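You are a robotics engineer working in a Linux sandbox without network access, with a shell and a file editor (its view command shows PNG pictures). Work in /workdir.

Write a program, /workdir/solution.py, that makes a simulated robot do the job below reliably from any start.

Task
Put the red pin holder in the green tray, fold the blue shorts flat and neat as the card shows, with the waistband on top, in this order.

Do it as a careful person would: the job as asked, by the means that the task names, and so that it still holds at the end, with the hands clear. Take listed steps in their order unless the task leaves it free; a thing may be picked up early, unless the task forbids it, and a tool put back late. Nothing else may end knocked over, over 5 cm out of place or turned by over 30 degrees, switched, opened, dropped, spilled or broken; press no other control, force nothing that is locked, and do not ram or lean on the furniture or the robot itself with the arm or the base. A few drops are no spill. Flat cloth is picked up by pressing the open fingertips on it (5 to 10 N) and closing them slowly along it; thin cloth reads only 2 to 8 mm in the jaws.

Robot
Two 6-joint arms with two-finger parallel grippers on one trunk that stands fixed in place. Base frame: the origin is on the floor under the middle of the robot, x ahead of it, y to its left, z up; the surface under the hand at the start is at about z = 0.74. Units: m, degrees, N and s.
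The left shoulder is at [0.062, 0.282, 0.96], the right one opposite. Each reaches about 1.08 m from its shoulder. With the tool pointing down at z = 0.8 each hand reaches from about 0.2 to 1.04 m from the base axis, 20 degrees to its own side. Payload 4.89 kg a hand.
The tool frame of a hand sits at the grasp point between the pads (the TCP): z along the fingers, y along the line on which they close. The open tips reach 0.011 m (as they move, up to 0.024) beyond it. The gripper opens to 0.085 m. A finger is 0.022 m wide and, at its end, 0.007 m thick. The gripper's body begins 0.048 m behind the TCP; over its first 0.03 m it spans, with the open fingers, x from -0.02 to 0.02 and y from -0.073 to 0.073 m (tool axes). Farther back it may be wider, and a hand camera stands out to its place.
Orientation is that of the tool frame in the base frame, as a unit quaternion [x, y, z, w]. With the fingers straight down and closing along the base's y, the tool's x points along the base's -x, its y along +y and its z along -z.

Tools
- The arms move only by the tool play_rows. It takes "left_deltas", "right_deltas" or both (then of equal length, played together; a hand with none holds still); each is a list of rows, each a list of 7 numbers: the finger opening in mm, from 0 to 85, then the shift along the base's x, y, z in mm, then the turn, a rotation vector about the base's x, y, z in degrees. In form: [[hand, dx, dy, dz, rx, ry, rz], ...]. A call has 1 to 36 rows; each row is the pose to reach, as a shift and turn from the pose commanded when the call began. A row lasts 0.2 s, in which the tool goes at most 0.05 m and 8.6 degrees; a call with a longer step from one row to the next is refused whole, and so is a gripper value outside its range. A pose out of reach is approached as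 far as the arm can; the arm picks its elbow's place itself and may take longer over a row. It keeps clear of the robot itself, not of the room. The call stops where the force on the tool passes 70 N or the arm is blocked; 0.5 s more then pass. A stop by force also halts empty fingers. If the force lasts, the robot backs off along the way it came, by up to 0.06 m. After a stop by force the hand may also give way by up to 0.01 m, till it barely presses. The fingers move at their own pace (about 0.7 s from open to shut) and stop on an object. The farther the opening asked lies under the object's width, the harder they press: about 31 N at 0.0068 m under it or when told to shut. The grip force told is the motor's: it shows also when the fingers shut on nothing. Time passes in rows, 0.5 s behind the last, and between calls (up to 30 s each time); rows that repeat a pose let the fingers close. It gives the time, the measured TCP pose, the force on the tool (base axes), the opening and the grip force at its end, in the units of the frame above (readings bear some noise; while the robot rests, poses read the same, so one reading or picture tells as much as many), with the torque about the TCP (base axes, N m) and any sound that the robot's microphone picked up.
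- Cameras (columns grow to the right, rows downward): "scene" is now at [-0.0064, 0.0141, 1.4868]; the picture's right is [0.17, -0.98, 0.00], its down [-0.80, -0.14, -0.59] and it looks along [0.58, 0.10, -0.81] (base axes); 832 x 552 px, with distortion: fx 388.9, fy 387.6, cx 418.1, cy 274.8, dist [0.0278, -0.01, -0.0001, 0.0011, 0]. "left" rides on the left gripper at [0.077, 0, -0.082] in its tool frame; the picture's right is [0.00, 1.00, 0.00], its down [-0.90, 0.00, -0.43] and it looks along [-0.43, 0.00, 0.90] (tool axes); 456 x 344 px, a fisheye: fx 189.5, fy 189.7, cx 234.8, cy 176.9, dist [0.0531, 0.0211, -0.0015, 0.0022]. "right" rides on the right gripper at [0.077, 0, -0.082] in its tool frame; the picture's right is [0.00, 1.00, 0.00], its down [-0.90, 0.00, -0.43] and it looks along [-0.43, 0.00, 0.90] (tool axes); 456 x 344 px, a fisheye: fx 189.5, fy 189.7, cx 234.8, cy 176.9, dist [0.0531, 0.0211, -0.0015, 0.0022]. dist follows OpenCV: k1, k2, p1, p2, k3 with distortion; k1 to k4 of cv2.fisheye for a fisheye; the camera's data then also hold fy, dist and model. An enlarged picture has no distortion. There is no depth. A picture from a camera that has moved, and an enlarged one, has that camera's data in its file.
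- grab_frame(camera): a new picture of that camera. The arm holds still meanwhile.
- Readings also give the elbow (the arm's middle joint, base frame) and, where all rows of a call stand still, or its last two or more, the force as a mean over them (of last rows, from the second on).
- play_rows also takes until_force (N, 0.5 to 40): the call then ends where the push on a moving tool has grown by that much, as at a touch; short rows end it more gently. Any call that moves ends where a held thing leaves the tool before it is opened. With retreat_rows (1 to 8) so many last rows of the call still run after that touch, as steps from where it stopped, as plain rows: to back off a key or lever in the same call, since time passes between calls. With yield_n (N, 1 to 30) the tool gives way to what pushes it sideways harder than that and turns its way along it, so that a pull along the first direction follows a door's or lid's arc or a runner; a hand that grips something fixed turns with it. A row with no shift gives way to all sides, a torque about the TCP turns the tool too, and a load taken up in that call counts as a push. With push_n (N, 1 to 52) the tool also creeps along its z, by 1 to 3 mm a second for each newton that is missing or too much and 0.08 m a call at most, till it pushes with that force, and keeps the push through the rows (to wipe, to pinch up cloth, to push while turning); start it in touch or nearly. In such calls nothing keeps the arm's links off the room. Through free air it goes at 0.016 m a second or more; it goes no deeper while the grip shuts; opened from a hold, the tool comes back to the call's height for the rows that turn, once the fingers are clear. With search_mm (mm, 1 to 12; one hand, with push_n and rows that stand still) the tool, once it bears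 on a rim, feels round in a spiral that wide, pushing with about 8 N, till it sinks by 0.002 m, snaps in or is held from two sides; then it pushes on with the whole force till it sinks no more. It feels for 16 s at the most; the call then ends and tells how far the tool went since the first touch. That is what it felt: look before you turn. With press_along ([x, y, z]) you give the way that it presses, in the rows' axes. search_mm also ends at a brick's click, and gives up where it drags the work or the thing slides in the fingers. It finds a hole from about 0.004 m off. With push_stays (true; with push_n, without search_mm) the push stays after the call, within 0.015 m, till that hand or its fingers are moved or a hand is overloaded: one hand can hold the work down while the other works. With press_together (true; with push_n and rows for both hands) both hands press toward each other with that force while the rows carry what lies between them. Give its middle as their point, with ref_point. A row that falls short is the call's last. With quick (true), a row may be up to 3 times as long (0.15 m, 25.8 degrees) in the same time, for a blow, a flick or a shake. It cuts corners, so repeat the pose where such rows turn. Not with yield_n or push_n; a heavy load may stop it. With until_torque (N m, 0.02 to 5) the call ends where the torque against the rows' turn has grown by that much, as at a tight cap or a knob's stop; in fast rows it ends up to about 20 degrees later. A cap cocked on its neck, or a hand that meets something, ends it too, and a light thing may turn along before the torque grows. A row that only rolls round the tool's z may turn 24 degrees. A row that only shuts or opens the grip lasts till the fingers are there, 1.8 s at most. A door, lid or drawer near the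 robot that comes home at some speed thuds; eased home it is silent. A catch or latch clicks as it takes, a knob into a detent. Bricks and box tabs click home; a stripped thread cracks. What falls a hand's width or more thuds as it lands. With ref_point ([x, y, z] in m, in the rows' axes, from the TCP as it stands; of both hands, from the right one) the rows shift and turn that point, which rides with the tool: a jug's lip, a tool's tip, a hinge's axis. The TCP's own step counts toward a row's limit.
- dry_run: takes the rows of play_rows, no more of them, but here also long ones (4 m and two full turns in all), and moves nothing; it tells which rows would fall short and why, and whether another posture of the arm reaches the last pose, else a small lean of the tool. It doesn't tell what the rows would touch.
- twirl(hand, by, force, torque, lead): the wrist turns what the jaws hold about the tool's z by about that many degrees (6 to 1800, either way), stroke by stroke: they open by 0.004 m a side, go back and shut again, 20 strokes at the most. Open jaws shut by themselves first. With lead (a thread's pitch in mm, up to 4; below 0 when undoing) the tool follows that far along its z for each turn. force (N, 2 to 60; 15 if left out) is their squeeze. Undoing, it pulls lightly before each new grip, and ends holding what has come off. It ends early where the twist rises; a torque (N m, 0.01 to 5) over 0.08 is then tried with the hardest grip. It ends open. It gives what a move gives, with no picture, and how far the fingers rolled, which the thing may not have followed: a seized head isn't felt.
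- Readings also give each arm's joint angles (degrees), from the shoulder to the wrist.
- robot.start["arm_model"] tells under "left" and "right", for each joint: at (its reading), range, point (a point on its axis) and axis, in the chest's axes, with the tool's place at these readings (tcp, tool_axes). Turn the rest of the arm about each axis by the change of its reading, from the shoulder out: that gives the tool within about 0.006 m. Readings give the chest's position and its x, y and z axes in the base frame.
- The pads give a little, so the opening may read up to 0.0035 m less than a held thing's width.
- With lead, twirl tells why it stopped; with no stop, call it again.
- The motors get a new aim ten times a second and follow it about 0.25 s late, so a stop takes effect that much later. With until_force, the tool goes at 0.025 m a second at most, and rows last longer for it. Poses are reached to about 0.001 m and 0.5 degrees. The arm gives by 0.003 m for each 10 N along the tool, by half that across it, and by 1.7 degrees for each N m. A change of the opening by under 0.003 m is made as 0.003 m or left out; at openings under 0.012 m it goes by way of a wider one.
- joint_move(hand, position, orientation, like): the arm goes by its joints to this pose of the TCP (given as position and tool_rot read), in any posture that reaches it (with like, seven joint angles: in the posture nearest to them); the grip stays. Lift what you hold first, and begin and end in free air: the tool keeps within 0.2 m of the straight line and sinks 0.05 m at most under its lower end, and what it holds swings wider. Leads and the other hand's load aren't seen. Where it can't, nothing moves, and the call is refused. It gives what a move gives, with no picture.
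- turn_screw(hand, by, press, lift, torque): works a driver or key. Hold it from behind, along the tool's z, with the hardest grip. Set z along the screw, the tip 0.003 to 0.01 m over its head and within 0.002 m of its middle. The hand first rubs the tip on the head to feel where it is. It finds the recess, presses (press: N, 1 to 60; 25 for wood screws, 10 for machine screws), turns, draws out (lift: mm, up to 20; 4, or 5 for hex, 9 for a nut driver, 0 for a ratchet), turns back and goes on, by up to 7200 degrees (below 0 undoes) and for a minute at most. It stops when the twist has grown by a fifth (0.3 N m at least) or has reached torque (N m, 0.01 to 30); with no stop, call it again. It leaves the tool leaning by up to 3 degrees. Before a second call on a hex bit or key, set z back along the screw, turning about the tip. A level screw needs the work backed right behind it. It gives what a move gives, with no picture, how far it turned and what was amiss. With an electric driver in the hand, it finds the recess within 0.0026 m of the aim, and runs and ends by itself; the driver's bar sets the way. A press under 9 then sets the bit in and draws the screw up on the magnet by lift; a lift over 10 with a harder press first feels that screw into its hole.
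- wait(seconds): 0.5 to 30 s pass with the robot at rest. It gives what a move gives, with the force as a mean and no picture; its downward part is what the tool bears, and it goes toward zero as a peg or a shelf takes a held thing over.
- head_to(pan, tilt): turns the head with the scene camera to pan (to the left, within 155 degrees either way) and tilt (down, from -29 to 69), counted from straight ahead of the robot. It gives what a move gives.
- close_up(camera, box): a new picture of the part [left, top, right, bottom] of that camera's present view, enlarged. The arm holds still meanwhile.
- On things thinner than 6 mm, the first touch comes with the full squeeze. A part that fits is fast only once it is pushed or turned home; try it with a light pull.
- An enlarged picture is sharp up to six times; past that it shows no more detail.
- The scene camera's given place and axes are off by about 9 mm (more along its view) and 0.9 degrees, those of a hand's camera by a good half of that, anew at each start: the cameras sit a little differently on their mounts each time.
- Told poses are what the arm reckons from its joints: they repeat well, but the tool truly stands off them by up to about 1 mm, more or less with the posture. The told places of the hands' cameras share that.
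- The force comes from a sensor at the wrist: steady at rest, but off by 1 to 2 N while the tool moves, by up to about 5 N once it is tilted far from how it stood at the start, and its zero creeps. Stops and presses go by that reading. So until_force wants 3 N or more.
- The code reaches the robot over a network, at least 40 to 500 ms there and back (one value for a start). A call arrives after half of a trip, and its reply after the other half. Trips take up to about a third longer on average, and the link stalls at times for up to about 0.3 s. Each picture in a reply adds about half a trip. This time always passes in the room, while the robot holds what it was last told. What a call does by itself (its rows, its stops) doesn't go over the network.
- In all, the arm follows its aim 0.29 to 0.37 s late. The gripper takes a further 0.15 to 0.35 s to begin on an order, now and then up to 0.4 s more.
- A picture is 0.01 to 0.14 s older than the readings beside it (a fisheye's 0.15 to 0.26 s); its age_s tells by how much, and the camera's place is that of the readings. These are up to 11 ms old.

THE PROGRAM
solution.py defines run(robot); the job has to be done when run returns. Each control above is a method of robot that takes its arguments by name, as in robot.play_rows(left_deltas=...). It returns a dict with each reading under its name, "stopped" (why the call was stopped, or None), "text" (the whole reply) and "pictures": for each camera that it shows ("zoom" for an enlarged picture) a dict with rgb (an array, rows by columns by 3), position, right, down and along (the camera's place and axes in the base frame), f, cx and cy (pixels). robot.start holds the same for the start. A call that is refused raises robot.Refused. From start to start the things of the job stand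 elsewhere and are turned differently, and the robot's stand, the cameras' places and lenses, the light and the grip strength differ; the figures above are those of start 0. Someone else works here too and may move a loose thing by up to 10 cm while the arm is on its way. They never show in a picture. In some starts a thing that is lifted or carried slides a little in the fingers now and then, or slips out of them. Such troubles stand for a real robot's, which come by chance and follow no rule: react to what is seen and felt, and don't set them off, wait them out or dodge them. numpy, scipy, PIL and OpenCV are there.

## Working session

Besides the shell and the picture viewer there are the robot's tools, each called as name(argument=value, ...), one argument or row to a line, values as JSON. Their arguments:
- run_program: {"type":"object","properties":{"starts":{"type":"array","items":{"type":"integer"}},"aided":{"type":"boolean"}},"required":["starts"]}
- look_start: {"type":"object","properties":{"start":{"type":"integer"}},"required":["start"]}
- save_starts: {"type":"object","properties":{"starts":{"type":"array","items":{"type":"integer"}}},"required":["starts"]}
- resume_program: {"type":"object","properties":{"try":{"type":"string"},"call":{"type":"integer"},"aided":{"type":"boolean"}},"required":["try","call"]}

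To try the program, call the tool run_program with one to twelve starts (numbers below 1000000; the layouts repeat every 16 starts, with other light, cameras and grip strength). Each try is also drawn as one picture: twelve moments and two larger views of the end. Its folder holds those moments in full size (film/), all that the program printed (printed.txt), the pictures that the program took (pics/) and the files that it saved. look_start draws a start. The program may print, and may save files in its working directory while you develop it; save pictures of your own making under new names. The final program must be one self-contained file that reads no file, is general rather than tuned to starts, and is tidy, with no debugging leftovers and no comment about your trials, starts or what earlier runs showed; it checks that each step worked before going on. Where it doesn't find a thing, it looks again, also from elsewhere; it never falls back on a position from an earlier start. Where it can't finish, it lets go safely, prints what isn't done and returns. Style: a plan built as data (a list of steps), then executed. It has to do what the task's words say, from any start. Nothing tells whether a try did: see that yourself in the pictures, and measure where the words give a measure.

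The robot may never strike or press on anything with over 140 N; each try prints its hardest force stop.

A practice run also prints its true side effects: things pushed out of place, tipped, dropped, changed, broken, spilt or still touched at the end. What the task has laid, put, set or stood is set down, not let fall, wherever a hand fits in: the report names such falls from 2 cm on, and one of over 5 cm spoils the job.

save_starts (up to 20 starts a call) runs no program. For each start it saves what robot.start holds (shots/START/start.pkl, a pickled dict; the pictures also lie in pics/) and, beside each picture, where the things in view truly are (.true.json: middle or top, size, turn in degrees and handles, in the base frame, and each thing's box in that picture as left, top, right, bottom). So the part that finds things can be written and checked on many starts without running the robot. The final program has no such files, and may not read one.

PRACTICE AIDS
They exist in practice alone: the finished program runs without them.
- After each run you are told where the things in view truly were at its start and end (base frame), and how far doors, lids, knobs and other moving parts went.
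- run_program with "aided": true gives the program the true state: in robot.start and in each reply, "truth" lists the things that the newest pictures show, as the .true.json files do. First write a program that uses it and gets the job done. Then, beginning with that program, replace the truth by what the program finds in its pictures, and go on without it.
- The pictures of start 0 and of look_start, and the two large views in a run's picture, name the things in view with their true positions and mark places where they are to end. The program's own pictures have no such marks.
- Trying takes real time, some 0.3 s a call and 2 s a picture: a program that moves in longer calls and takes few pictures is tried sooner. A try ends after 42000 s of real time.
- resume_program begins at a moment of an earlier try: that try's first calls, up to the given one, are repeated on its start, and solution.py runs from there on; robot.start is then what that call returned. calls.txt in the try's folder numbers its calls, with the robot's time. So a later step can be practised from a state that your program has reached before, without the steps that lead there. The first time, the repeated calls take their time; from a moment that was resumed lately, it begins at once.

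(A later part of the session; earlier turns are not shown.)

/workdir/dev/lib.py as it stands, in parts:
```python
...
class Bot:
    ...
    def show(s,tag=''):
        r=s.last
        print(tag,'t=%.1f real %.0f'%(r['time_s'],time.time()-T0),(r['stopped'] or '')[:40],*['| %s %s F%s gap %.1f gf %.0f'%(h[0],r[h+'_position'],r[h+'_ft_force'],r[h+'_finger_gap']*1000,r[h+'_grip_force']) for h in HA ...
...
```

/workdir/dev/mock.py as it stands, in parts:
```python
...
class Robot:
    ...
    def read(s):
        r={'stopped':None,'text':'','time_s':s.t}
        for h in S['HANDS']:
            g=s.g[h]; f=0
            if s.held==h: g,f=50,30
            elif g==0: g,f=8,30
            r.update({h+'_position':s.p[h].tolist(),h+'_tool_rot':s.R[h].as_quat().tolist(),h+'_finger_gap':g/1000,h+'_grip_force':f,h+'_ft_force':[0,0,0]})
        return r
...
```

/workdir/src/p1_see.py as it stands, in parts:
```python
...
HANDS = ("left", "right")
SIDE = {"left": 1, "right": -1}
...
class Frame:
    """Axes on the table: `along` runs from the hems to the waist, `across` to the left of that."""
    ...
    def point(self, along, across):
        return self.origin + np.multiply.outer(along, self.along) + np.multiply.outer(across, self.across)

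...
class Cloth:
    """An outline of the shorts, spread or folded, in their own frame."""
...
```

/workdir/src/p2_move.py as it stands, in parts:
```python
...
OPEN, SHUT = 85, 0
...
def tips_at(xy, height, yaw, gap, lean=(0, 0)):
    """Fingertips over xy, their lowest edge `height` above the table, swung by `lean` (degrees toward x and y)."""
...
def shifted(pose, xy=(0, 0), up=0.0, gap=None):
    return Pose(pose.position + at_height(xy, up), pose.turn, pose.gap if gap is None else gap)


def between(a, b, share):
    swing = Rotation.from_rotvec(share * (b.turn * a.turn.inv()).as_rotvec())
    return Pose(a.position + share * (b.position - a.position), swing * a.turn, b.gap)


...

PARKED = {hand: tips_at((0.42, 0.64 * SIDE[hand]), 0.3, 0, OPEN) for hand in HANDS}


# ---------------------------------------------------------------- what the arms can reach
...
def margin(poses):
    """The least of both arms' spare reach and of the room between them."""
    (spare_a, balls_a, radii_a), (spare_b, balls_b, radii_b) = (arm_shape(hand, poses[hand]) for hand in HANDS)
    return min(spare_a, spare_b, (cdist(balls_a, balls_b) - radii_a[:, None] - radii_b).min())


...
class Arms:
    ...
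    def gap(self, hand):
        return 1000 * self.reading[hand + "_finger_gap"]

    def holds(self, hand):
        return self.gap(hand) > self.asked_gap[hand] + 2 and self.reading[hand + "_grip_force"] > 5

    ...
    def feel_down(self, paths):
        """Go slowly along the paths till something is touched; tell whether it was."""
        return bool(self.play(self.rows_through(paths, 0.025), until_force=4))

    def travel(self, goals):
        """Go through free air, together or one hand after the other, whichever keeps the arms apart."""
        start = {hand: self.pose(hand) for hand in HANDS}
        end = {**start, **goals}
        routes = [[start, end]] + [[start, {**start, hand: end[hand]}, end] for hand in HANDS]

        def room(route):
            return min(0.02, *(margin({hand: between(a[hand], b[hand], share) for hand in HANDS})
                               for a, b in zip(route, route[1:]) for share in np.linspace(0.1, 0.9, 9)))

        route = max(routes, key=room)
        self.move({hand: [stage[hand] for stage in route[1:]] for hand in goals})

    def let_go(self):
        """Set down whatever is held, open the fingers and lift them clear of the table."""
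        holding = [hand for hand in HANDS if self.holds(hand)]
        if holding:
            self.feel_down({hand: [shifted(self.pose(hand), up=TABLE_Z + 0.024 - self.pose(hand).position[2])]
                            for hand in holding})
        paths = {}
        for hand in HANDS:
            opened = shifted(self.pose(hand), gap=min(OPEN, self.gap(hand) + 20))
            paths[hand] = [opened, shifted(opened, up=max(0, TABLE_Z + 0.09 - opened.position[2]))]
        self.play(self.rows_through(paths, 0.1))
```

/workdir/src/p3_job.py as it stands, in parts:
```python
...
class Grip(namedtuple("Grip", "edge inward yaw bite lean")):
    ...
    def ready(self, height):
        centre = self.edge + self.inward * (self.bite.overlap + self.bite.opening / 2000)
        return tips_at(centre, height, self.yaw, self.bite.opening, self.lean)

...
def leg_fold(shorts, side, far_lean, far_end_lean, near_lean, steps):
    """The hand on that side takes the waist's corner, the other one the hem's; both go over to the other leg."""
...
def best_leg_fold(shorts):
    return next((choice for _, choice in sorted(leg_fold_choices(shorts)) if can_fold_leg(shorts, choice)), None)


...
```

```bash
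cd /workdir; cat dev/log.py; echo ------; cat dev/v1.py; echo ------; cat dev/x1.py; echo -----; cat dev/build.sh; echo ----; cat dev/show.py; echo ----; cat dev/pick.py; echo ---; cat dev/mock.py; echo ---; cat dev/layouts.py | head -60; nproc; free -g
```

```text
# ======== dev logging
import os, re, sys, time as _time, json
_m = re.search(r'start(\d+)', os.getcwd()); START = int(_m.group(1)) if _m else 0
_T0 = _time.time()
def LOG(*a):
    with open('log.txt', 'a') as f: print(*a, file=f)
_JOB = []
_init = Job.__init__
def _init2(self, robot):
    _init(self, robot); _JOB.append(self)
Job.__init__ = _init2
_TRUTH = {}
def _note(reply):
    for t in reply.get('truth', []):
        if t['name'] == 'blue shorts': _TRUTH['shorts'] = t
        elif 'centre' in t: _TRUTH[t['name']] = t
def _stack():
    f, names = sys._getframe(2), []
    while f:
        n = f.f_code.co_name
        if not n.startswith(('_', '<')) and n not in ('run', 'carry_out', 'main', 'play'): names.append(n)
        f = f.f_back
    return names[::-1]
def _zoom(job, c, half=0.17):
    pic = job.robot.start['pictures']['scene']
    pts = np.array([[c[0]+a*half, c[1]+b*half, z] for a in (-1, 1) for b in (-1, 1) for z in (0.74, 0.8)])
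    d = pts-pic['position']; uv = np.stack([d@pic['right'], d@pic['down']], 1)/(d@pic['along'])[:, None]*pic['f']+[pic['cx'], pic['cy']]
    lo = np.maximum(uv.min(0), 0); hi = np.minimum(uv.max(0), [831, 551])
    _note(job.robot.close_up(camera='scene', box=[int(lo[0]), int(lo[1]), int(hi[0]), int(hi[1])]))
_play = Arms.play
ZOOM_AFTER = ()
def _play2(self, rows, **options):
    out = _play(self, rows, **options); r = self.reading; _note(r); names = _stack()
    extra = [l for l in r['text'].split('\n') if not l.startswith(('time_s', 'left_', 'right_', 'chest', 'head pan', 'left joints', 'right joints'))]
    LOG('%s t=%.1f real %.0f' % ('>'.join(names), r['time_s'], _time.time()-_T0), *['| %s %s F%s g%.1f/%.0f' % (h[0], r[h+'_position'], r[h+'_ft_force'], r[h+'_finger_gap']*1000, r[h+'_grip_force']) for h in rows], extra or '')
    t = _TRUTH.get('shorts')
    if t and t != _TRUTH.get('last'):
        _TRUTH['last'] = t; LOG('    T', t['own_corners'], 'neck', t['neck'], 'top', t['top_z'])
    if any(n in names for n in ZOOM_AFTER) and _JOB[0].shorts is not None:
        _zoom(_JOB[0], np.mean([self.pose(h).position[:2] for h in HANDS], 0), 0.2)
    return out
Arms.play = _play2
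_look = Job.look
def _look2(self, *cameras):
    views = []
    for camera in cameras:
        reply = self.robot.grab_frame(camera=camera); _note(reply)
        views.append(View(camera, reply['pictures'][camera], self.errors[camera], camera in HANDS and self.arms.gap(camera) > 75))
    return views
Job.look = _look2
_drift = drift
def drift(*a):
    s = _drift(*a); LOG('    drift', s.round(3)); return s
_best = best_leg_fold
def best_leg_fold(s):
    c = _best(s); LOG('    leg fold', c); return c
_measure = Job.measure_shorts
def _measure2(self, near, angle, thickness):
    s = _measure(self, near, angle, thickness)
    LOG('    seen: middle', s.middle.round(3), 'angle %.1f width %.3f length %.3f area %.4f' % (s.frame.angle, s.width, s.length, s.area))
    return s
Job.measure_shorts = _measure2
_carry_out = carry_out
def carry_out(step, job):
    LOG('==', step.name)
    try: _carry_out(step, job)
    finally:
        t = _TRUTH.get('shorts')
        rec = dict(step=step.name, truth=t, time=job.arms.reading['time_s'], real=_time.time()-_T0)
        if job.shorts is not None:
            s = job.shorts
            rec.update(outline=s.outline.round(4).tolist(), origin=s.frame.origin.tolist(), angle=float(s.frame.angle), width=s.width, length=s.length, open_side=job.open_side, errors={k: v.tolist() for k, v in job.errors.items()})
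            LOG('    state: hem', job.spread.frame.origin.round(3), '%.1f' % job.spread.frame.angle, 'edge', job.table_edge, 'pin', job.pin_holder, 'true', _TRUTH.get('red pin holder', {}).get('centre'), 'tray', job.tray and job.tray.middle, 'true', _TRUTH.get('green tray', {}).get('centre'))
        with open('steps.jsonl', 'a') as f: print(json.dumps(rec), file=f)
_run = run
def run(robot):
    _note(robot.start); _run(robot)
    if _JOB[0].shorts is not None: _zoom(_JOB[0], _JOB[0].shorts.middle, 0.14)
    print('real %.0f s' % (_time.time()-_T0))
------
ZOOM_AFTER = ('wipe', 'carry_cloth')
------
def run(robot):
    job=Job(robot); arms=job.arms; _note(robot.start)
    G,o,one=list(itertools.product((36,44,54),(-0.006,0.004),(0,1)))[START%12]
    c=np.array(_TRUTH['shorts']['own_corners'])[:,:2]; v=unit(c[0]-c[1]); fr=Frame((c[0]+c[1])/2,heading([v[1],-v[0]]))
    out=[]
    def trial(grips):
        arms.travel({h:g.ready(0.04) for h,g in grips.items()})
        arms.move({h:[g.ready(0.009)] for h,g in grips.items()},speed=0.1)
        rows={}
        for h,g in grips.items():
            p=arms.pose(h); n=7
            rows[h]=[p]*5+[shifted(p,g.slide*min(1,i/n)+g.inward*0.0002*i,gap=4+(G-4)*max(0,1-i/n)) for i in range(1,n+3)]
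        arms.play(rows,push_n=7,press_along=[0,0,-1])
        st=lambda:' '.join('%s %.1f/%.0f'%(h[0],arms.gap(h),arms.reading[h+'_grip_force']) for h in grips)
        a=st(); arms.play({h:[shifted(arms.pose(h),gap=0)] for h in grips}); b=st()
        arms.play(arms.rows_through({h:[shifted(arms.pose(h),0.04*g.inward,0.06)] for h,g in grips.items()},0.12)); out.append(a+' | '+b+' | '+st())
        for h in grips: robot.grab_frame(camera=h)
        _zoom(job,arms.pose('left').position[:2],0.08)
    B=Bite(G,o,one)
    trial({h:Grip(fr.point(0.017,0.2365*SIDE[h]),-SIDE[h]*fr.across,fr.angle,B,(h=='right')*15*fr.along) for h in HANDS})
    arms.play(arms.rows_through({h:[shifted(arms.pose(h),0.04*SIDE[h]*fr.across,-0.05),shifted(arms.pose(h),0.04*SIDE[h]*fr.across,-0.05,30),shifted(arms.pose(h),0.04*SIDE[h]*fr.across,0.02,30)] for h in HANDS},0.15))
    c=np.array(_TRUTH['shorts']['own_corners'])[:,:2]
    arms.travel({'right':PARKED['right']})
    trial({'left':Grip(c[3]-0.018*fr.along,-fr.across,fr.angle,B,(0,0))})
    print('G',G,'o',o,'one',one,'HEM',out[0],'   WAIST',out[1])
-----
#!/bin/bash
cd /workdir; cat src/p1_see.py src/p2_move.py src/p3_job.py "$@" > solution.py; python3 -c "import ast;ast.parse(open('solution.py').read())" && wc -l solution.py
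----
import sys,re,glob
pre,pat=sys.argv[1],sys.argv[2]; T=len(sys.argv)>3
for d in sorted(glob.glob('/workdir/runs/%s*'%pre),key=lambda s:int(s.split('start')[-1])):
    print('#',d.split('/')[-1]); keep=False
    for l in open(d+'/log.txt'):
        if l.startswith('    T'):
            if keep and T: print(l.rstrip().replace(', ',',').replace('0.','.'))
            continue
        keep=bool(re.search(pat,l))
        if keep:
            l=re.sub(r' real \d+','',l.rstrip()); l=re.sub(r'(\d\.\d{3})\d',r'\1',l).replace(', ',',').replace('0.','.')
            for a,b in (('lay_leg_on_leg','LEG'),('move_pin_holder','PIN'),('fold_in_half','HALF'),('turn_over','TURN'),('>move',''),('carry_cloth','carry')): l=l.replace(a,b)
            print(l[:215])
----
import sys,glob; from mont import mont
fs=[]
for a in sys.argv[2:]:
    r,s,n=a.split(':'); 
    for k in n.split(','): fs+=sorted(glob.glob('/workdir/runs/%03d_start%s/pics/%s*.png'%(int(r),s,k if not k.isdigit() else '%03d'%int(k))))
c=int(sys.argv[1]); mont(fs,'/workdir/v/a.png',c,1440//c); print(len(fs))
---
"""Offline mock: exact kinematics, flat synthetic pictures, ideal cloth."""
import sys,pickle,time,json; sys.path.insert(0,'/workdir/dev')
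import numpy as np, cv2
from scipy.spatial.transform import Rotation as Rot
from layouts import layout
S={}
exec(''.join(open('/workdir/src/'+f).read() for f in ('p1_see.py','p2_move.py','p3_job.py')),S)
class Refused(Exception): pass
SPREAD=np.array([[0,.24],[0,.03],[.143,0],[0,-.03],[0,-.24],[.25,-.19],[.365,-.146],[.365,.146],[.25,.19]])
class Robot:
    Refused=Refused
    def __init__(s,i):
        s.L=layout(i); st=pickle.load(open(f'/workdir/shots/{i}/start.pkl','rb')); s.st=st
        s.p={h:np.array(st[h+'_position']) for h in S['HANDS']}; s.R={h:Rot.from_quat(st[h+'_tool_rot']) for h in S['HANDS']}; s.g={h:85. for h in S['HANDS']}
        s.cloth=s.L['hem']+SPREAD[:,:1]*s.L['u']+SPREAD[:,1:]*s.L['v']; s.pin=np.array(s.L['pin'][:2]); s.held=None; s.t=0; s.worst=(1,); s.stage=0; s.calls=0
        s.start={**s.read(),'pictures':{c:s.pic(c) for c in ('scene','left','right')}}
    def read(s):
        r={'stopped':None,'text':'','time_s':s.t}
        for h in S['HANDS']:
            g=s.g[h]; f=0
            if s.held==h: g,f=50,30
            elif g==0: g,f=8,30
            r.update({h+'_position':s.p[h].tolist(),h+'_tool_rot':s.R[h].as_quat().tolist(),h+'_finger_gap':g/1000,h+'_grip_force':f,h+'_ft_force':[0,0,0]})
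        return r
    def pic(s,c):
        p=dict(s.st['pictures'][c]); H,W=p['rgb'].shape[:2]
        if c!='scene':
            M=s.R[c].as_matrix(); p['position']=s.p[c]+M@[0.077,0,-0.082]
            a=np.arcsin(.43); p['right']=M@[0,1,0]; p['down']=M@[-np.cos(a),0,-np.sin(a)]; p['along']=M@[-np.sin(a),0,np.cos(a)]
        p['dist']=[0]*5; u,v=np.meshgrid((np.arange(W)-p['cx'])/p['f'],(np.arange(H)-p['cy'])/p['fy'])
        if c=='scene': d=np.stack([u,v,0*u+1],-1)
        else: t=np.hypot(u,v)+1e-9; d=np.stack([u/t*np.sin(t),v/t*np.sin(t),np.cos(t)],-1)
        d=d@np.array([p['right'],p['down'],p['along']]); o=np.array(p['position'])
        img=np.zeros((H,W,3),np.uint8)
        def layer(poly,z,col):
            m=np.zeros((1400,2000),np.uint8); cv2.fillPoly(m,[np.int32(np.round((poly+[0,1])[:,::-1]*1000))],255)
            xy=o[:2]+d[...,:2]*((z-o[2])/np.minimum(d[...,2:],-1e-3))
            a=cv2.remap(m,np.float32((xy[...,1]+1)*1000),np.float32(xy[...,0]*1000),cv2.INTER_LINEAR)[...,None]/255
            img[:]=img*(1-a)+a*np.array(col)
        e=s.L['edge']; img[:]=(40,35,30)
        layer(np.array([[e,-.8],[e,.8],[1.3,.8],[1.3,-.8]]),.74,(200,120,50)); layer(np.array([[e+.015,-.78],[e+.015,.78],[1.3,.78],[1.3,-.78]]),.74,(140,140,135))
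        layer(np.array([[e+.02,-.5],[e+.02,.5],[e+.045,.5],[e+.045,-.5]]),.74,(190,160,50))
        layer(s.cloth,.745,(40,60,130)); layer(cv2.boxPoints((tuple(s.L['tray'][:2]),(.14,.2),s.L['tray_yaw'])),.755,(20,70,45))
        a=np.linspace(0,6.28,30); layer(s.pin+.022*np.c_[np.cos(a),np.sin(a)],.762,(170,20,20))
        p['rgb']=img; return p
    def grab_frame(s,camera): s.t+=.3; return {'pictures':{camera:s.pic(camera)}}
    def head_to(s,**k): print('   head_to',k)
    def play_rows(s,left_deltas=None,right_deltas=None,**kw):
        json.dumps([left_deltas,right_deltas,kw]); s.calls+=1
        D={h:np.array(d) for h,d in (('left',left_deltas),('right',right_deltas)) if d}; p0,R0=dict(s.p),dict(s.R)
        f=sys._getframe(); names=[]
        while f: names.append(f.f_code.co_name); f=f.f_back
        n=len(next(iter(D.values()))); assert n<=36; s.t+=.2*n+.8
        for i in range(n):
            for h,d in D.items():
                p=p0[h]+d[i,1:4]/1000; R=Rot.from_rotvec(d[i,4:],degrees=True)*R0[h]
                assert np.linalg.norm(p-s.p[h])<=.05 and (R*s.R[h].inv()).magnitude()<np.radians(8.6) and 0<=d[i,0]<=85,(names[:5],i)
                s.p[h],s.R[h],s.g[h]=p,R,d[i,0]
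                if 20<d[i,0]<50 and np.linalg.norm(p[:2]-s.pin)<.015 and p[2]<.78: s.held=h
                if s.held==h:
                    s.pin=(p+R.apply([0,0,.012]))[:2]
                    if d[i,0]>55: s.held=None
            m=S['margin']({h:S['Pose'](s.p[h],s.R[h],0) for h in S['HANDS']})
            s.worst=min(s.worst,(round(float(m),3),names[2:5],s.p['left'].round(2).tolist(),s.p['right'].round(2).tolist()))
        J=s.job
        if kw.get('push_n')==5:
            a=[p0[h][:2] for h in S['HANDS']]; b=[s.p[h][:2] for h in S['HANDS']]; t=np.radians(S['heading'](b[0]-b[1])-S['heading'](a[0]-a[1]))
            s.cloth=(s.cloth-np.mean(a,0))@np.array([[np.cos(t),np.sin(t)],[-np.sin(t),np.cos(t)]])+np.mean(b,0); print('   slide',(np.mean(b,0)-np.mean(a,0)).round(3),round(np.degrees(t)))
        if 'carry_cloth' in names and s.g['left']==0:
            fr=J.spread.frame
            if 'lay_leg_on_leg' in names and s.stage==0:
                s.side=np.sign(fr.local(s.p['left'][:2])[1]); s.stage=1
                s.cloth=fr.point(*(np.array([[0,.24],[0,.03],[.143,.008],[.365,.008],[.365,.146],[.25,.19]])*[1,s.side]).T); print('   fold',S['best_leg_fold'](J.spread))
            if 'fold_in_half' in names and s.p['left'][2]<.79:
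                x=fr.local(s.p['left'][:2])[0]+.02; s.cloth=fr.point(*(np.array([[x-.195,.205],[x-.195,.008],[x,.008],[x,.235]])*[1,s.side]).T)
            if 'turn_over' in names and s.p['left'][2]<.79:
                x=fr.local(s.p['left'][:2])[0]+.02; s.cloth=fr.point(*(np.array([[x-.195,.235],[x-.195,.008],[x,.008],[x,.205]])*[1,s.side]).T)
        return s.read()
init=S['Job'].__init__
def init2(self,robot): init(self,robot); robot.job=self
S['Job'].__init__=init2
for i in map(int,sys.argv[1:]) if sys.argv[1:] else range(16):
    t=time.time(); r=Robot(i); print('layout',i); S['run'](r)
    print('   sim %.0f s, %d calls, cpu %.1f'%(r.t,r.calls,time.time()-t),'worst',r.worst,'x',r.cloth[:,0].min().round(3),r.cloth[:,0].max().round(3),'edge',r.L['edge'],'waist0',(r.L['hem'][0]+.365).round(3))
---
import json,numpy as np
EDGE=[.335,.37,.36,.495,.41,.535,.335,.53,.325,.43,.52,.375,.425,.44,.49,.495]
def layout(i):
    t=json.load(open(f'/workdir/shots/{i}/pics/000_scene.true.json'))['things']
    c=np.array([x for x in t if x['name']=='blue shorts'][0]['own_corners'])[:,:2]
    hem=(c[0]+c[1])/2; v=c[0]-c[1]; v/=np.linalg.norm(v); u=np.array([v[1],-v[0]])
    pin=[x for x in t if x['name']=='red pin holder'][0]['centre']
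    tray=[x for x in t if x['name']=='green tray' and 'centre' in x][0]
    return dict(hem=hem,u=u,v=v,phi=np.degrees(np.arctan2(u[1],u[0])),pin=pin,tray=tray['centre'],tray_yaw=tray['yaw'],edge=EDGE[i])
2
               total        used        free      shared  buff/cache   available
Mem:               3           0           3           0           0           3
Swap:              0           0           0
```

View /workdir/start0/pics/000_scene.png

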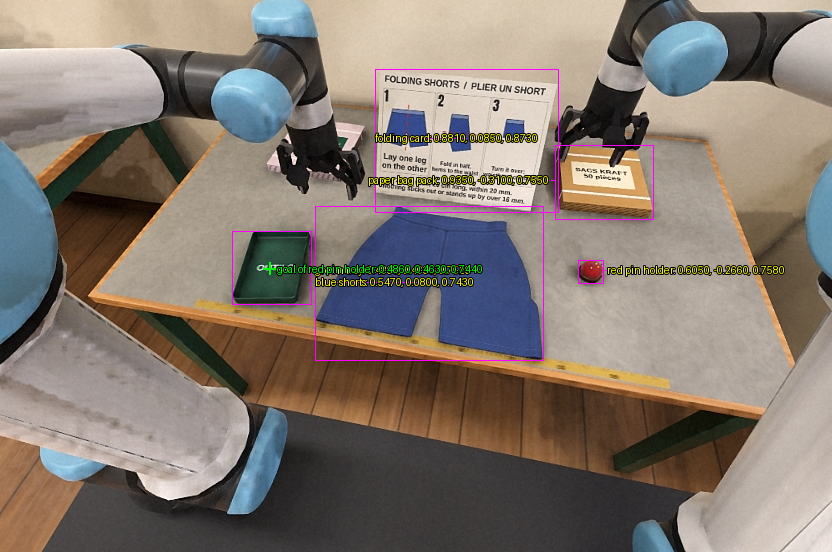

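```bash
cd /workdir; cat > dev/res.py <<'EOF'
"""Per step: misalignment of true corners in the shorts' frame (mm)."""
import sys,glob,json,numpy as np
pre=sys.argv[1]; want=sys.argv[2].split(',') if len(sys.argv)>2 else ['lay','fold','turn','press']
for d in sorted(glob.glob('/workdir/runs/%s*'%pre),key=lambda s:int(s.split('start')[-1])):
    try: recs=[json.loads(l) for l in open(d+'/steps.jsonl')]
    except FileNotFoundError: continue
    for r in recs:
        k=r['step'].split()[0]
        if k not in want or not r.get('truth') or not r.get('open_side'): continue
        t=r['truth']; c=np.array(t['own_corners']); a=np.radians(r['angle']); u=np.array([np.cos(a),np.sin(a)]); v=np.array([-u[1],u[0]])*r['open_side']
        L=np.c_[c[:,:2]@u,c[:,:2]@v,c[:,2]-.74]*1000
        hb,ht,wt,wb=(0,1,2,3) if r['open_side']>0 else (1,0,3,2)
        f=lambda x:'(%+3.0f,%+3.0f)'%tuple(x[:2])
        s='%-6s %-5s side%+d ang%+5.1f hem%s waist%s z h%2.0f,%2.0f w%2.0f,%2.0f top %2.0f'%(d.split('start')[-1],k,r['open_side'],r['angle'],f(L[ht]-L[hb]),f(L[wt]-L[wb]),L[hb,2],L[ht,2],L[wb,2],L[wt,2],(t['top_z']-.74)*1000)
        if k!='lay': s+=' hem-waist %+3.0f'%((L[ht,0]+L[hb,0]-L[wt,0]-L[wb,0])/2)
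        print(s,'seen %.0fx%.0f'%(r['width']*1000,r['length']*1000),'true',t.get('size'),'t%.0f'%r['time'])
EOF
python3 dev/res.py 009; python3 -c "
import json
r=[json.loads(l) for l in open('/workdir/runs/009_start0/steps.jsonl')]
print(r[-1]['truth'])"; python3 dev/mock.py 2>&1 | grep -v "^layout" | cut -c1-190
```

```text
8      lay   side+1 ang -4.0 hem( -0, +7) waist( -7, -5) z h 2,21 w 7,34 top 34 seen 224x385 true None t55
8      fold  side+1 ang -4.0 hem(+16,+12) waist( -7, -3) z h 2,19 w 7,34 top 34 hem-waist -349 seen 231x369 true None t91
10     lay   side+1 ang -0.1 hem( -7, +9) waist(-12,+10) z h 1,16 w 8,29 top 29 seen 246x379 true None t132
10     fold  side+1 ang -0.1 hem(+55,+24) waist( -8,+18) z h21,13 w 6,15 top 43 hem-waist  -8 seen 253x200 true None t176
10     turn  side+1 ang -0.1 hem(-22, +6) waist(+16,+28) z h 1, 6 w15, 5 top 33 hem-waist +41 seen 245x196 true None t227
{'name': 'blue shorts', 'centre': [0.549, -0.023, 0.748], 'corners': [[0.73, 0.072, 0.754], [0.366, 0.052, 0.742], [0.366, -0.159, 0.744], [0.73, -0.067, 0.745]], 'top_z': 0.785, 'own_corners': [[0.366, -0.114, 0.757], [0.366, -0.159, 0.744], [0.73, -0.067, 0.745], [0.724, -0.047, 0.775]], 'lies_open': 0.5, 'neck': [0.73, 0.072, 0.754]}
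   fold (1, 0, 0, 0)
Done: the folded shorts are 0.229 m wide and 0.193 m long.
   sim 123 s, 36 calls, cpu 3.7 worst (0.039, ['move', 'travel', 'pick_pin_holder'], [0.6, -0.27, 0.85], [0.42, -0.64, 1.05]) x 0.44 0.636 edge 0.335 waist0 0.73
   fold (-1, 0, 0, 0)
Done: the folded shorts are 0.229 m wide and 0.193 m long.
   sim 125 s, 36 calls, cpu 3.5 worst (0.016, ['move', 'move_pin_holder', 'carry_out'], [0.42, 0.64, 1.05], [0.68, 0.29, 0.86]) x 0.44 0.643 edge 0.37 waist0 0.768
   slide [-0.096 -0.001] -1
   fold (1, 0, 0, 0)
Done: the folded shorts are 0.230 m wide and 0.193 m long.
   sim 149 s, 47 calls, cpu 4.3 worst (0.024, ['move', 'travel', 'pick_pin_holder'], [0.69, -0.21, 0.85], [0.42, -0.64, 1.05]) x 0.441 0.637 edge 0.36 waist0 0.862
   slide [-0.041  0.042] 4
   fold (-1, 0, 20, 0)
Done: the folded shorts are 0.229 m wide and 0.192 m long.
   sim 152 s, 47 calls, cpu 4.8 worst (0.012, ['move', 'travel', 'pinch'], [0.53, -0.26, 0.81], [0.86, -0.17, 0.81]) x 0.555 0.75 edge 0.495 waist0 0.921
   slide [-0.094  0.009] 13
   fold (1, 0, 0, 0)
Done: the folded shorts are 0.228 m wide and 0.192 m long.
   sim 133 s, 40 calls, cpu 3.8 worst (0.01, ['move', 'travel', 'pick_pin_holder'], [0.73, -0.26, 0.86], [0.42, -0.64, 1.05]) x 0.47 0.665 edge 0.41 waist0 0.89
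   slide [-0.034  0.037] -4
   fold (-1, 10, 30, 20)
Done: the folded shorts are 0.229 m wide and 0.193 m long.
   sim 149 s, 47 calls, cpu 5.2 worst (0.007, ['move', 'carry_cloth', 'lay_leg_on_leg'], [0.56, -0.27, 0.86], [0.89, -0.21, 0.83]) x 0.594 0.79 edge 0.535 waist0 0.954
   fold (-1, 0, 0, 0)
Done: the folded shorts are 0.229 m wide and 0.193 m long.
   sim 123 s, 36 calls, cpu 3.7 worst (0.027, ['move', 'move_pin_holder', 'carry_out'], [0.42, 0.64, 1.05], [0.62, 0.33, 0.86]) x 0.436 0.654 edge 0.335 waist0 0.733
   slide [-0.005 -0.018] 2
   fold (-1, 10, 30, 10)
Done: the folded shorts are 0.229 m wide and 0.192 m long.
   sim 151 s, 47 calls, cpu 4.8 worst (0.013, ['move', 'move_pin_holder', 'carry_out'], [0.42, 0.64, 1.05], [0.64, 0.27, 0.85]) x 0.59 0.785 edge 0.53 waist0 0.92
   fold (-1, 0, 0, 0)
Done: the folded shorts are 0.229 m wide and 0.193 m long.
   sim 123 s, 36 calls, cpu 3.7 worst (0.044, ['move', 'carry_cloth', 'lay_leg_on_leg'], [0.42, -0.17, 0.9], [0.75, -0.15, 0.85]) x 0.449 0.657 edge 0.325 waist0 0.774
   slide [-0.083 -0.018] 3
   fold (-1, 0, 0, 0)
Done: the folded shorts are 0.230 m wide and 0.192 m long.
   sim 135 s, 40 calls, cpu 3.8 worst (0.013, ['move', 'lay_leg_on_leg', 'carry_out'], [0.47, 0.2, 0.82], [0.79, 0.11, 0.82]) x 0.49 0.685 edge 0.43 waist0 0.898
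   slide [-0.103  0.   ] 0
   fold (-1, 0, 30, 0)
Done: the folded shorts are 0.230 m wide and 0.192 m long.
   sim 152 s, 47 calls, cpu 4.5 worst (0.008, ['move', 'lay_leg_on_leg', 'carry_out'], [0.55, 0.25, 0.82], [0.87, 0.17, 0.82]) x 0.58 0.775 edge 0.52 waist0 1.007
   slide [-0.056 -0.004] -6
   fold (1, 0, 0, 0)
Done: the folded shorts are 0.229 m wide and 0.193 m long.
   sim 149 s, 47 calls, cpu 4.4 worst (0.012, ['move', 'lay_leg_on_leg', 'carry_out'], [0.75, -0.17, 0.82], [0.42, -0.26, 0.82]) x 0.44 0.635 edge 0.375 waist0 0.822
   slide [-0.071 -0.014] 8
   fold (-1, 0, 0, 0)
Done: the folded shorts are 0.230 m wide and 0.192 m long.
   sim 149 s, 47 calls, cpu 4.3 worst (0.007, ['move', 'lay_leg_on_leg', 'carry_out'], [0.46, 0.21, 0.82], [0.79, 0.13, 0.82]) x 0.485 0.68 edge 0.425 waist0 0.881
   slide [-0.063 -0.003] -4
   fold (1, 0, 10, 0)
Done: the folded shorts are 0.229 m wide and 0.193 m long.
   sim 133 s, 40 calls, cpu 3.8 worst (0.012, ['move', 'lay_leg_on_leg', 'carry_out'], [0.8, -0.16, 0.82], [0.48, -0.24, 0.82]) x 0.499 0.695 edge 0.44 waist0 0.888
   slide [-0.061 -0.021] -1
   fold (1, 0, 20, 0)
Done: the folded shorts are 0.229 m wide and 0.192 m long.
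   sim 150 s, 47 calls, cpu 4.5 worst (0.013, ['move', 'travel', 'pinch'], [0.85, 0.19, 0.81], [0.53, 0.27, 0.81]) x 0.55 0.745 edge 0.49 waist0 0.934
   slide [-0.015 -0.082] -2
   fold (1, 0, 20, 0)
Done: the folded shorts are 0.229 m wide and 0.193 m long.
   sim 150 s, 47 calls, cpu 4.4 worst (0.01, ['move', 'travel', 'pinch'], [0.86, 0.19, 0.81], [0.53, 0.27, 0.81]) x 0.554 0.749 edge 0.495 waist0 0.894
```

```bash
cd /workdir; python3 dev/show.py 009_start5 'slide|LEG|lay_leg|leg fold|seen|state' | cut -c1-260 | tail -22; cat runs/009_start5/printed.txt
```

```text
    state: hem [ .587 -.165] 4.3 edge .547 pin [ .8760594 -.4873229] true [.879,-.487,.758] tray [.8336972 .2624909] true [.83,.261,.752]
    state: hem [ .587 -.165] 4.3 edge .547 pin [.8322008 .2651783] true [.834,.262,.762] tray [.8336972 .2624909] true [.83,.261,.752]
slide_shorts>travel t=53.1 | l [.614,.007,.821] F[-.2,.5,.9] g5.4/0 | r [.640,-.330,.820] F[-.3,-.4,.5] g5.4/0
slide_shorts t=54.8 | l [.615,.008,.768] F[.8,1.2,.7] g5.4/0 | r [.640,-.331,.769] F[.5,-.3,.5] g5.4/0
slide_shorts t=58.0 | l [.590,.064,.763] F[.9,-2.2,5.5] g5.8/1 | r [.591,-.275,.762] F[1.7,-1.3,3.9] g5.8/1
slide_shorts t=59.1 | l [.590,.065,.811] F[-.1,.7,.5] g5.4/0 | r [.590,-.274,.810] F[.3,-.2,-.6] g5.4/0
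slide_shorts>measure_spread>measure_shorts>look_down_on>travel t=62.3 | l [.736,-.025,.931] F[-.5,.7,.9] g85.2/0 | r [.736,-.184,.930] F[.0,-.4,-.4] g85.2/0
    seen: middle [ .737 -.107] angle .0 width .478 length .372 area .141
    leg fold (-1,20,20,20)
    state: hem [ .551 -.106] -.4 edge .547 pin [.8322008 .2651783] true [.834,.262,.762] tray [.8336972 .2624909] true [.83,.261,.752]
    leg fold (-1,20,20,20)
LEG>pinch>travel t=67.3 | r [.889,-.237,.811] F[.0,.3,-.5] g3.4/0 | l [.647,-.176,.87] F[.6,.0,1.1] g29.6/0 ['left hand out of reach,approached as far as the arm can: row 19 (row 19: the arm would meet the other arm
    seen: middle [ .736 -.107] angle -.4 width .478 length .371 area .141
    leg fold (-1,20,20,20)
LEG>pinch>travel t=78.0 | r [.887,-.238,.811] F[.0,-.3,-.4] g3.0/0 | l [.651,-.171,.873] F[.9,.4,.9] g3.0/0 ['left hand out of reach,approached as far as the arm can: row 18 (row 18: the arm would meet the other arm
    seen: middle [ .736 -.107] angle -.3 width .479 length .372 area .141
    leg fold (-1,10,30,20)
LEG>pinch>travel t=88.9 | r [.891,-.238,.809] F[.0,-.1,-.1] g29.6/0 | l [.560,-.327,.810] F[.4,.7,.8] g3.0/0
LEG>pinch t=9.6 | r [.890,-.236,.775] F[-.1,-.2,-.1] g29.6/0 | l [.561,-.327,.776] F[1.4,1.3,1.1] g3.0/0
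LEG>pinch t=94.1 | r [.891,-.222,.767] F[-1.8,-3.0,8.2] g7.2/7 | l [.560,-.313,.770] F[.8,.5,7.6] g2.0/26
    seen: middle [ .738 -.104] angle -.3 width .469 length .371 area .137
    state: hem [ .551 -.103] -.1 edge .547 pin [.8322008 .2651783] true [.834,.262,.762] tray [.8336972 .2624909] true [.83,.261,.752]
lay one leg on the other: the left hand fell short of its goal
lay one leg on the other: the left hand fell short of its goal
lay one leg on the other: the fingers did not catch the cloth
Not done (it did not come out as it should): lay one leg on the other; fold the hems to the waist; turn the waistband to the top; press the shorts flat
real 632 s
```

```bash
cd /workdir; python3 - <<'EOF'
import re
s=open('dev/show.py').read()
s=s.replace("print(l.rstrip().replace(', ',',').replace('0.','.'))","print(re.sub(r'(?<!\\d)0\\.','.',l.rstrip().replace(', ',',')))")
s=s.replace(".replace(', ',',').replace('0.','.')\n",".replace(', ',','); l=re.sub(r'(?<!\\d)0\\.','.',l)\n")
open('dev/show.py','w').write(s)

s=open('src/p2_move.py').read()
s=s.replace('''        return self.gap(hand) > self.asked_gap[hand] + 2 and self.reading[hand + "_grip_force"] > 5''','''        return self.gap(hand) > self.asked_gap[hand] + 1.2''')
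s=s.replace("until_force=4))","until_force=8))")
old=s[s.index("    def travel(self, goals):"):s.index("    def let_go(self):")]
new='''    def travel(self, goals):
        """Go through free air, together or with one hand making way, whichever keeps the arms apart."""
        start = {hand: self.pose(hand) for hand in HANDS}
        end = {**start, **goals}
        routes = [[start, end]] + [[start, {**start, hand: end[hand]}, end] for hand in HANDS]
        for hand, (back, out, up) in itertools.product(HANDS, WAYS_ASIDE):
            aside = shifted(end[hand], (-back, out * SIDE[hand]), up)
            routes.append([start, {**end, hand: aside}, end])
            routes.append([start, {**start, hand: aside}, {**end, hand: aside}, end])

        def room(route):
            return min(margin({hand: between(a[hand], b[hand], share) for hand in HANDS})
                       for a, b in zip(route, route[1:]) for share in np.linspace(0.1, 1, 10))

        enough = min(0.015, margin(start), margin(end)) - 0.002
        route = next((route for route in routes if room(route) > enough), None) or max(routes, key=room)
        self.move({hand: [stage[hand] for stage in route[1:]] for hand in HANDS})

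'''
s=s.replace(old,new)
s=s.replace('''PARKED = {hand: tips_at((0.42, 0.64 * SIDE[hand]), 0.3, 0, OPEN) for hand in HANDS}
''','''PARKED = {hand: tips_at((0.42, 0.64 * SIDE[hand]), 0.3, 0, OPEN) for hand in HANDS}
WAYS_ASIDE = [(0.06, 0.0, 0.02), (0.06, 0.1, 0.02), (0.03, 0.25, 0.04)]      # back, outward and up
''')
open('src/p2_move.py','w').write(s)
EOF
cat > dev/t_route.py <<'EOF'
import numpy as np,time
S={}
exec(''.join(open('/workdir/src/'+f).read() for f in ('p1_see.py','p2_move.py','p3_job.py')),S)
globals().update(S)
SPREAD=np.array([[0,.24],[0,.03],[.143,0],[0,-.03],[0,-.24],[.25,-.19],[.365,-.146],[.365,.146],[.25,.19]])
def dense(p): 
    return np.concatenate([np.linspace(a,b,int(np.linalg.norm(a-b)/.002)) for a,b in zip(p,np.roll(p,-1,0))])
class A(Arms):
    def __init__(s,p): s.p=p
    def pose(s,h): return s.p[h]
    def move(s,paths,**k):
        route=[s.p]+[dict(zip(paths,q)) for q in zip(*paths.values())]
        s.out=(len(route),min(margin({h:between(a[h],b[h],t) for h in HANDS}) for a,b in zip(route,route[1:]) for t in np.linspace(0,1,40)))
rng=np.random.default_rng(0)
for k in range(14):
    fr=Frame((rng.uniform(.5,.555),rng.uniform(-.13,.13)),rng.uniform(-2,2))
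    if k==0: fr=Frame((.551,-.106),-.4)
    c=Cloth(fr.point(*dense(SPREAD).T),fr); t=time.time(); ch=best_leg_fold(c)
    if ch is None: print(fr.origin.round(3),'none'); continue
    f=leg_fold(c,*ch,steps=7); f2=Frame(c.middle,fr.angle)
    a=A({h:tips_at(f2.point(0,.08*SIDE[h]),.18,fr.angle-90*SIDE[h],OPEN) for h in HANDS})
    g={h:f.grips[h].ready(.045) for h in HANDS}; a.travel(g); o1=a.out
    e={h:f.wipes[h][-1] for h in HANDS}; f3=Frame(fr.point(.18,-.1*f.side),fr.angle); a=A(e); a.travel({h:tips_at(f3.point(0,.08*SIDE[h]),.18,fr.angle-90*SIDE[h],OPEN) for h in HANDS})
    print(fr.origin.round(3),ch,'end %.3f'%margin(g),'route',o1[0],'%.3f'%o1[1],'| after %.3f'%margin(e),a.out[0],'%.3f'%a.out[1],'cpu %.1f'%(time.time()-t))
EOF
sed -i 's/^SEAM_BITE = .*/SEAM_BITE = Bite(44, -0.006, 1.0)/' src/p3_job.py; python3 dev/t_route.py
```

```text
[ 0.551 -0.106] (-1, 10, 30, 20) end 0.024 route 3 0.024 | after 0.060 2 0.060 cpu 0.1
[0.501 0.081] (1, 0, 10, 0) end 0.014 route 3 0.014 | after 0.022 2 0.022 cpu 0.0
[0.533 0.06 ] (1, 10, 20, 10) end 0.016 route 3 0.016 | after 0.017 2 0.017 cpu 0.1
[0.551 0.082] (1, 20, 20, 20) end 0.011 route 3 0.011 | after 0.015 2 0.015 cpu 0.1
[ 0.547 -0.121] (-1, 10, 30, 20) end 0.017 route 3 0.017 | after 0.067 2 0.067 cpu 0.1
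[0.51  0.094] (1, 0, 20, 10) end 0.020 route 3 0.020 | after 0.057 2 0.057 cpu 0.1
[ 0.516 -0.02 ] (-1, 0, 20, 0) end 0.027 route 3 0.027 | after 0.008 2 0.008 cpu 0.1
[0.507 0.044] (1, 0, 20, 0) end 0.018 route 3 0.018 | after 0.030 2 0.030 cpu 0.1
[ 0.534 -0.03 ] (-1, 10, 30, 10) end 0.013 route 3 0.013 | after 0.028 2 0.028 cpu 0.1
[0.554 0.048] (1, 10, 30, 10) end 0.013 route 3 0.013 | after 0.024 2 0.024 cpu 0.1
[ 0.538 -0.029] (-1, 0, 30, 0) end 0.016 route 3 0.016 | after 0.025 2 0.025 cpu 0.1
[0.54  0.007] (1, 0, 30, 0) end 0.012 route 3 0.012 | after 0.009 2 0.009 cpu 0.1
[0.527 0.101] (1, 0, 20, 10) end 0.017 route 3 0.017 | after 0.047 2 0.047 cpu 0.1
[0.52  0.019] (1, 0, 30, 0) end 0.015 route 3 0.015 | after 0.032 2 0.032 cpu 0.1
```

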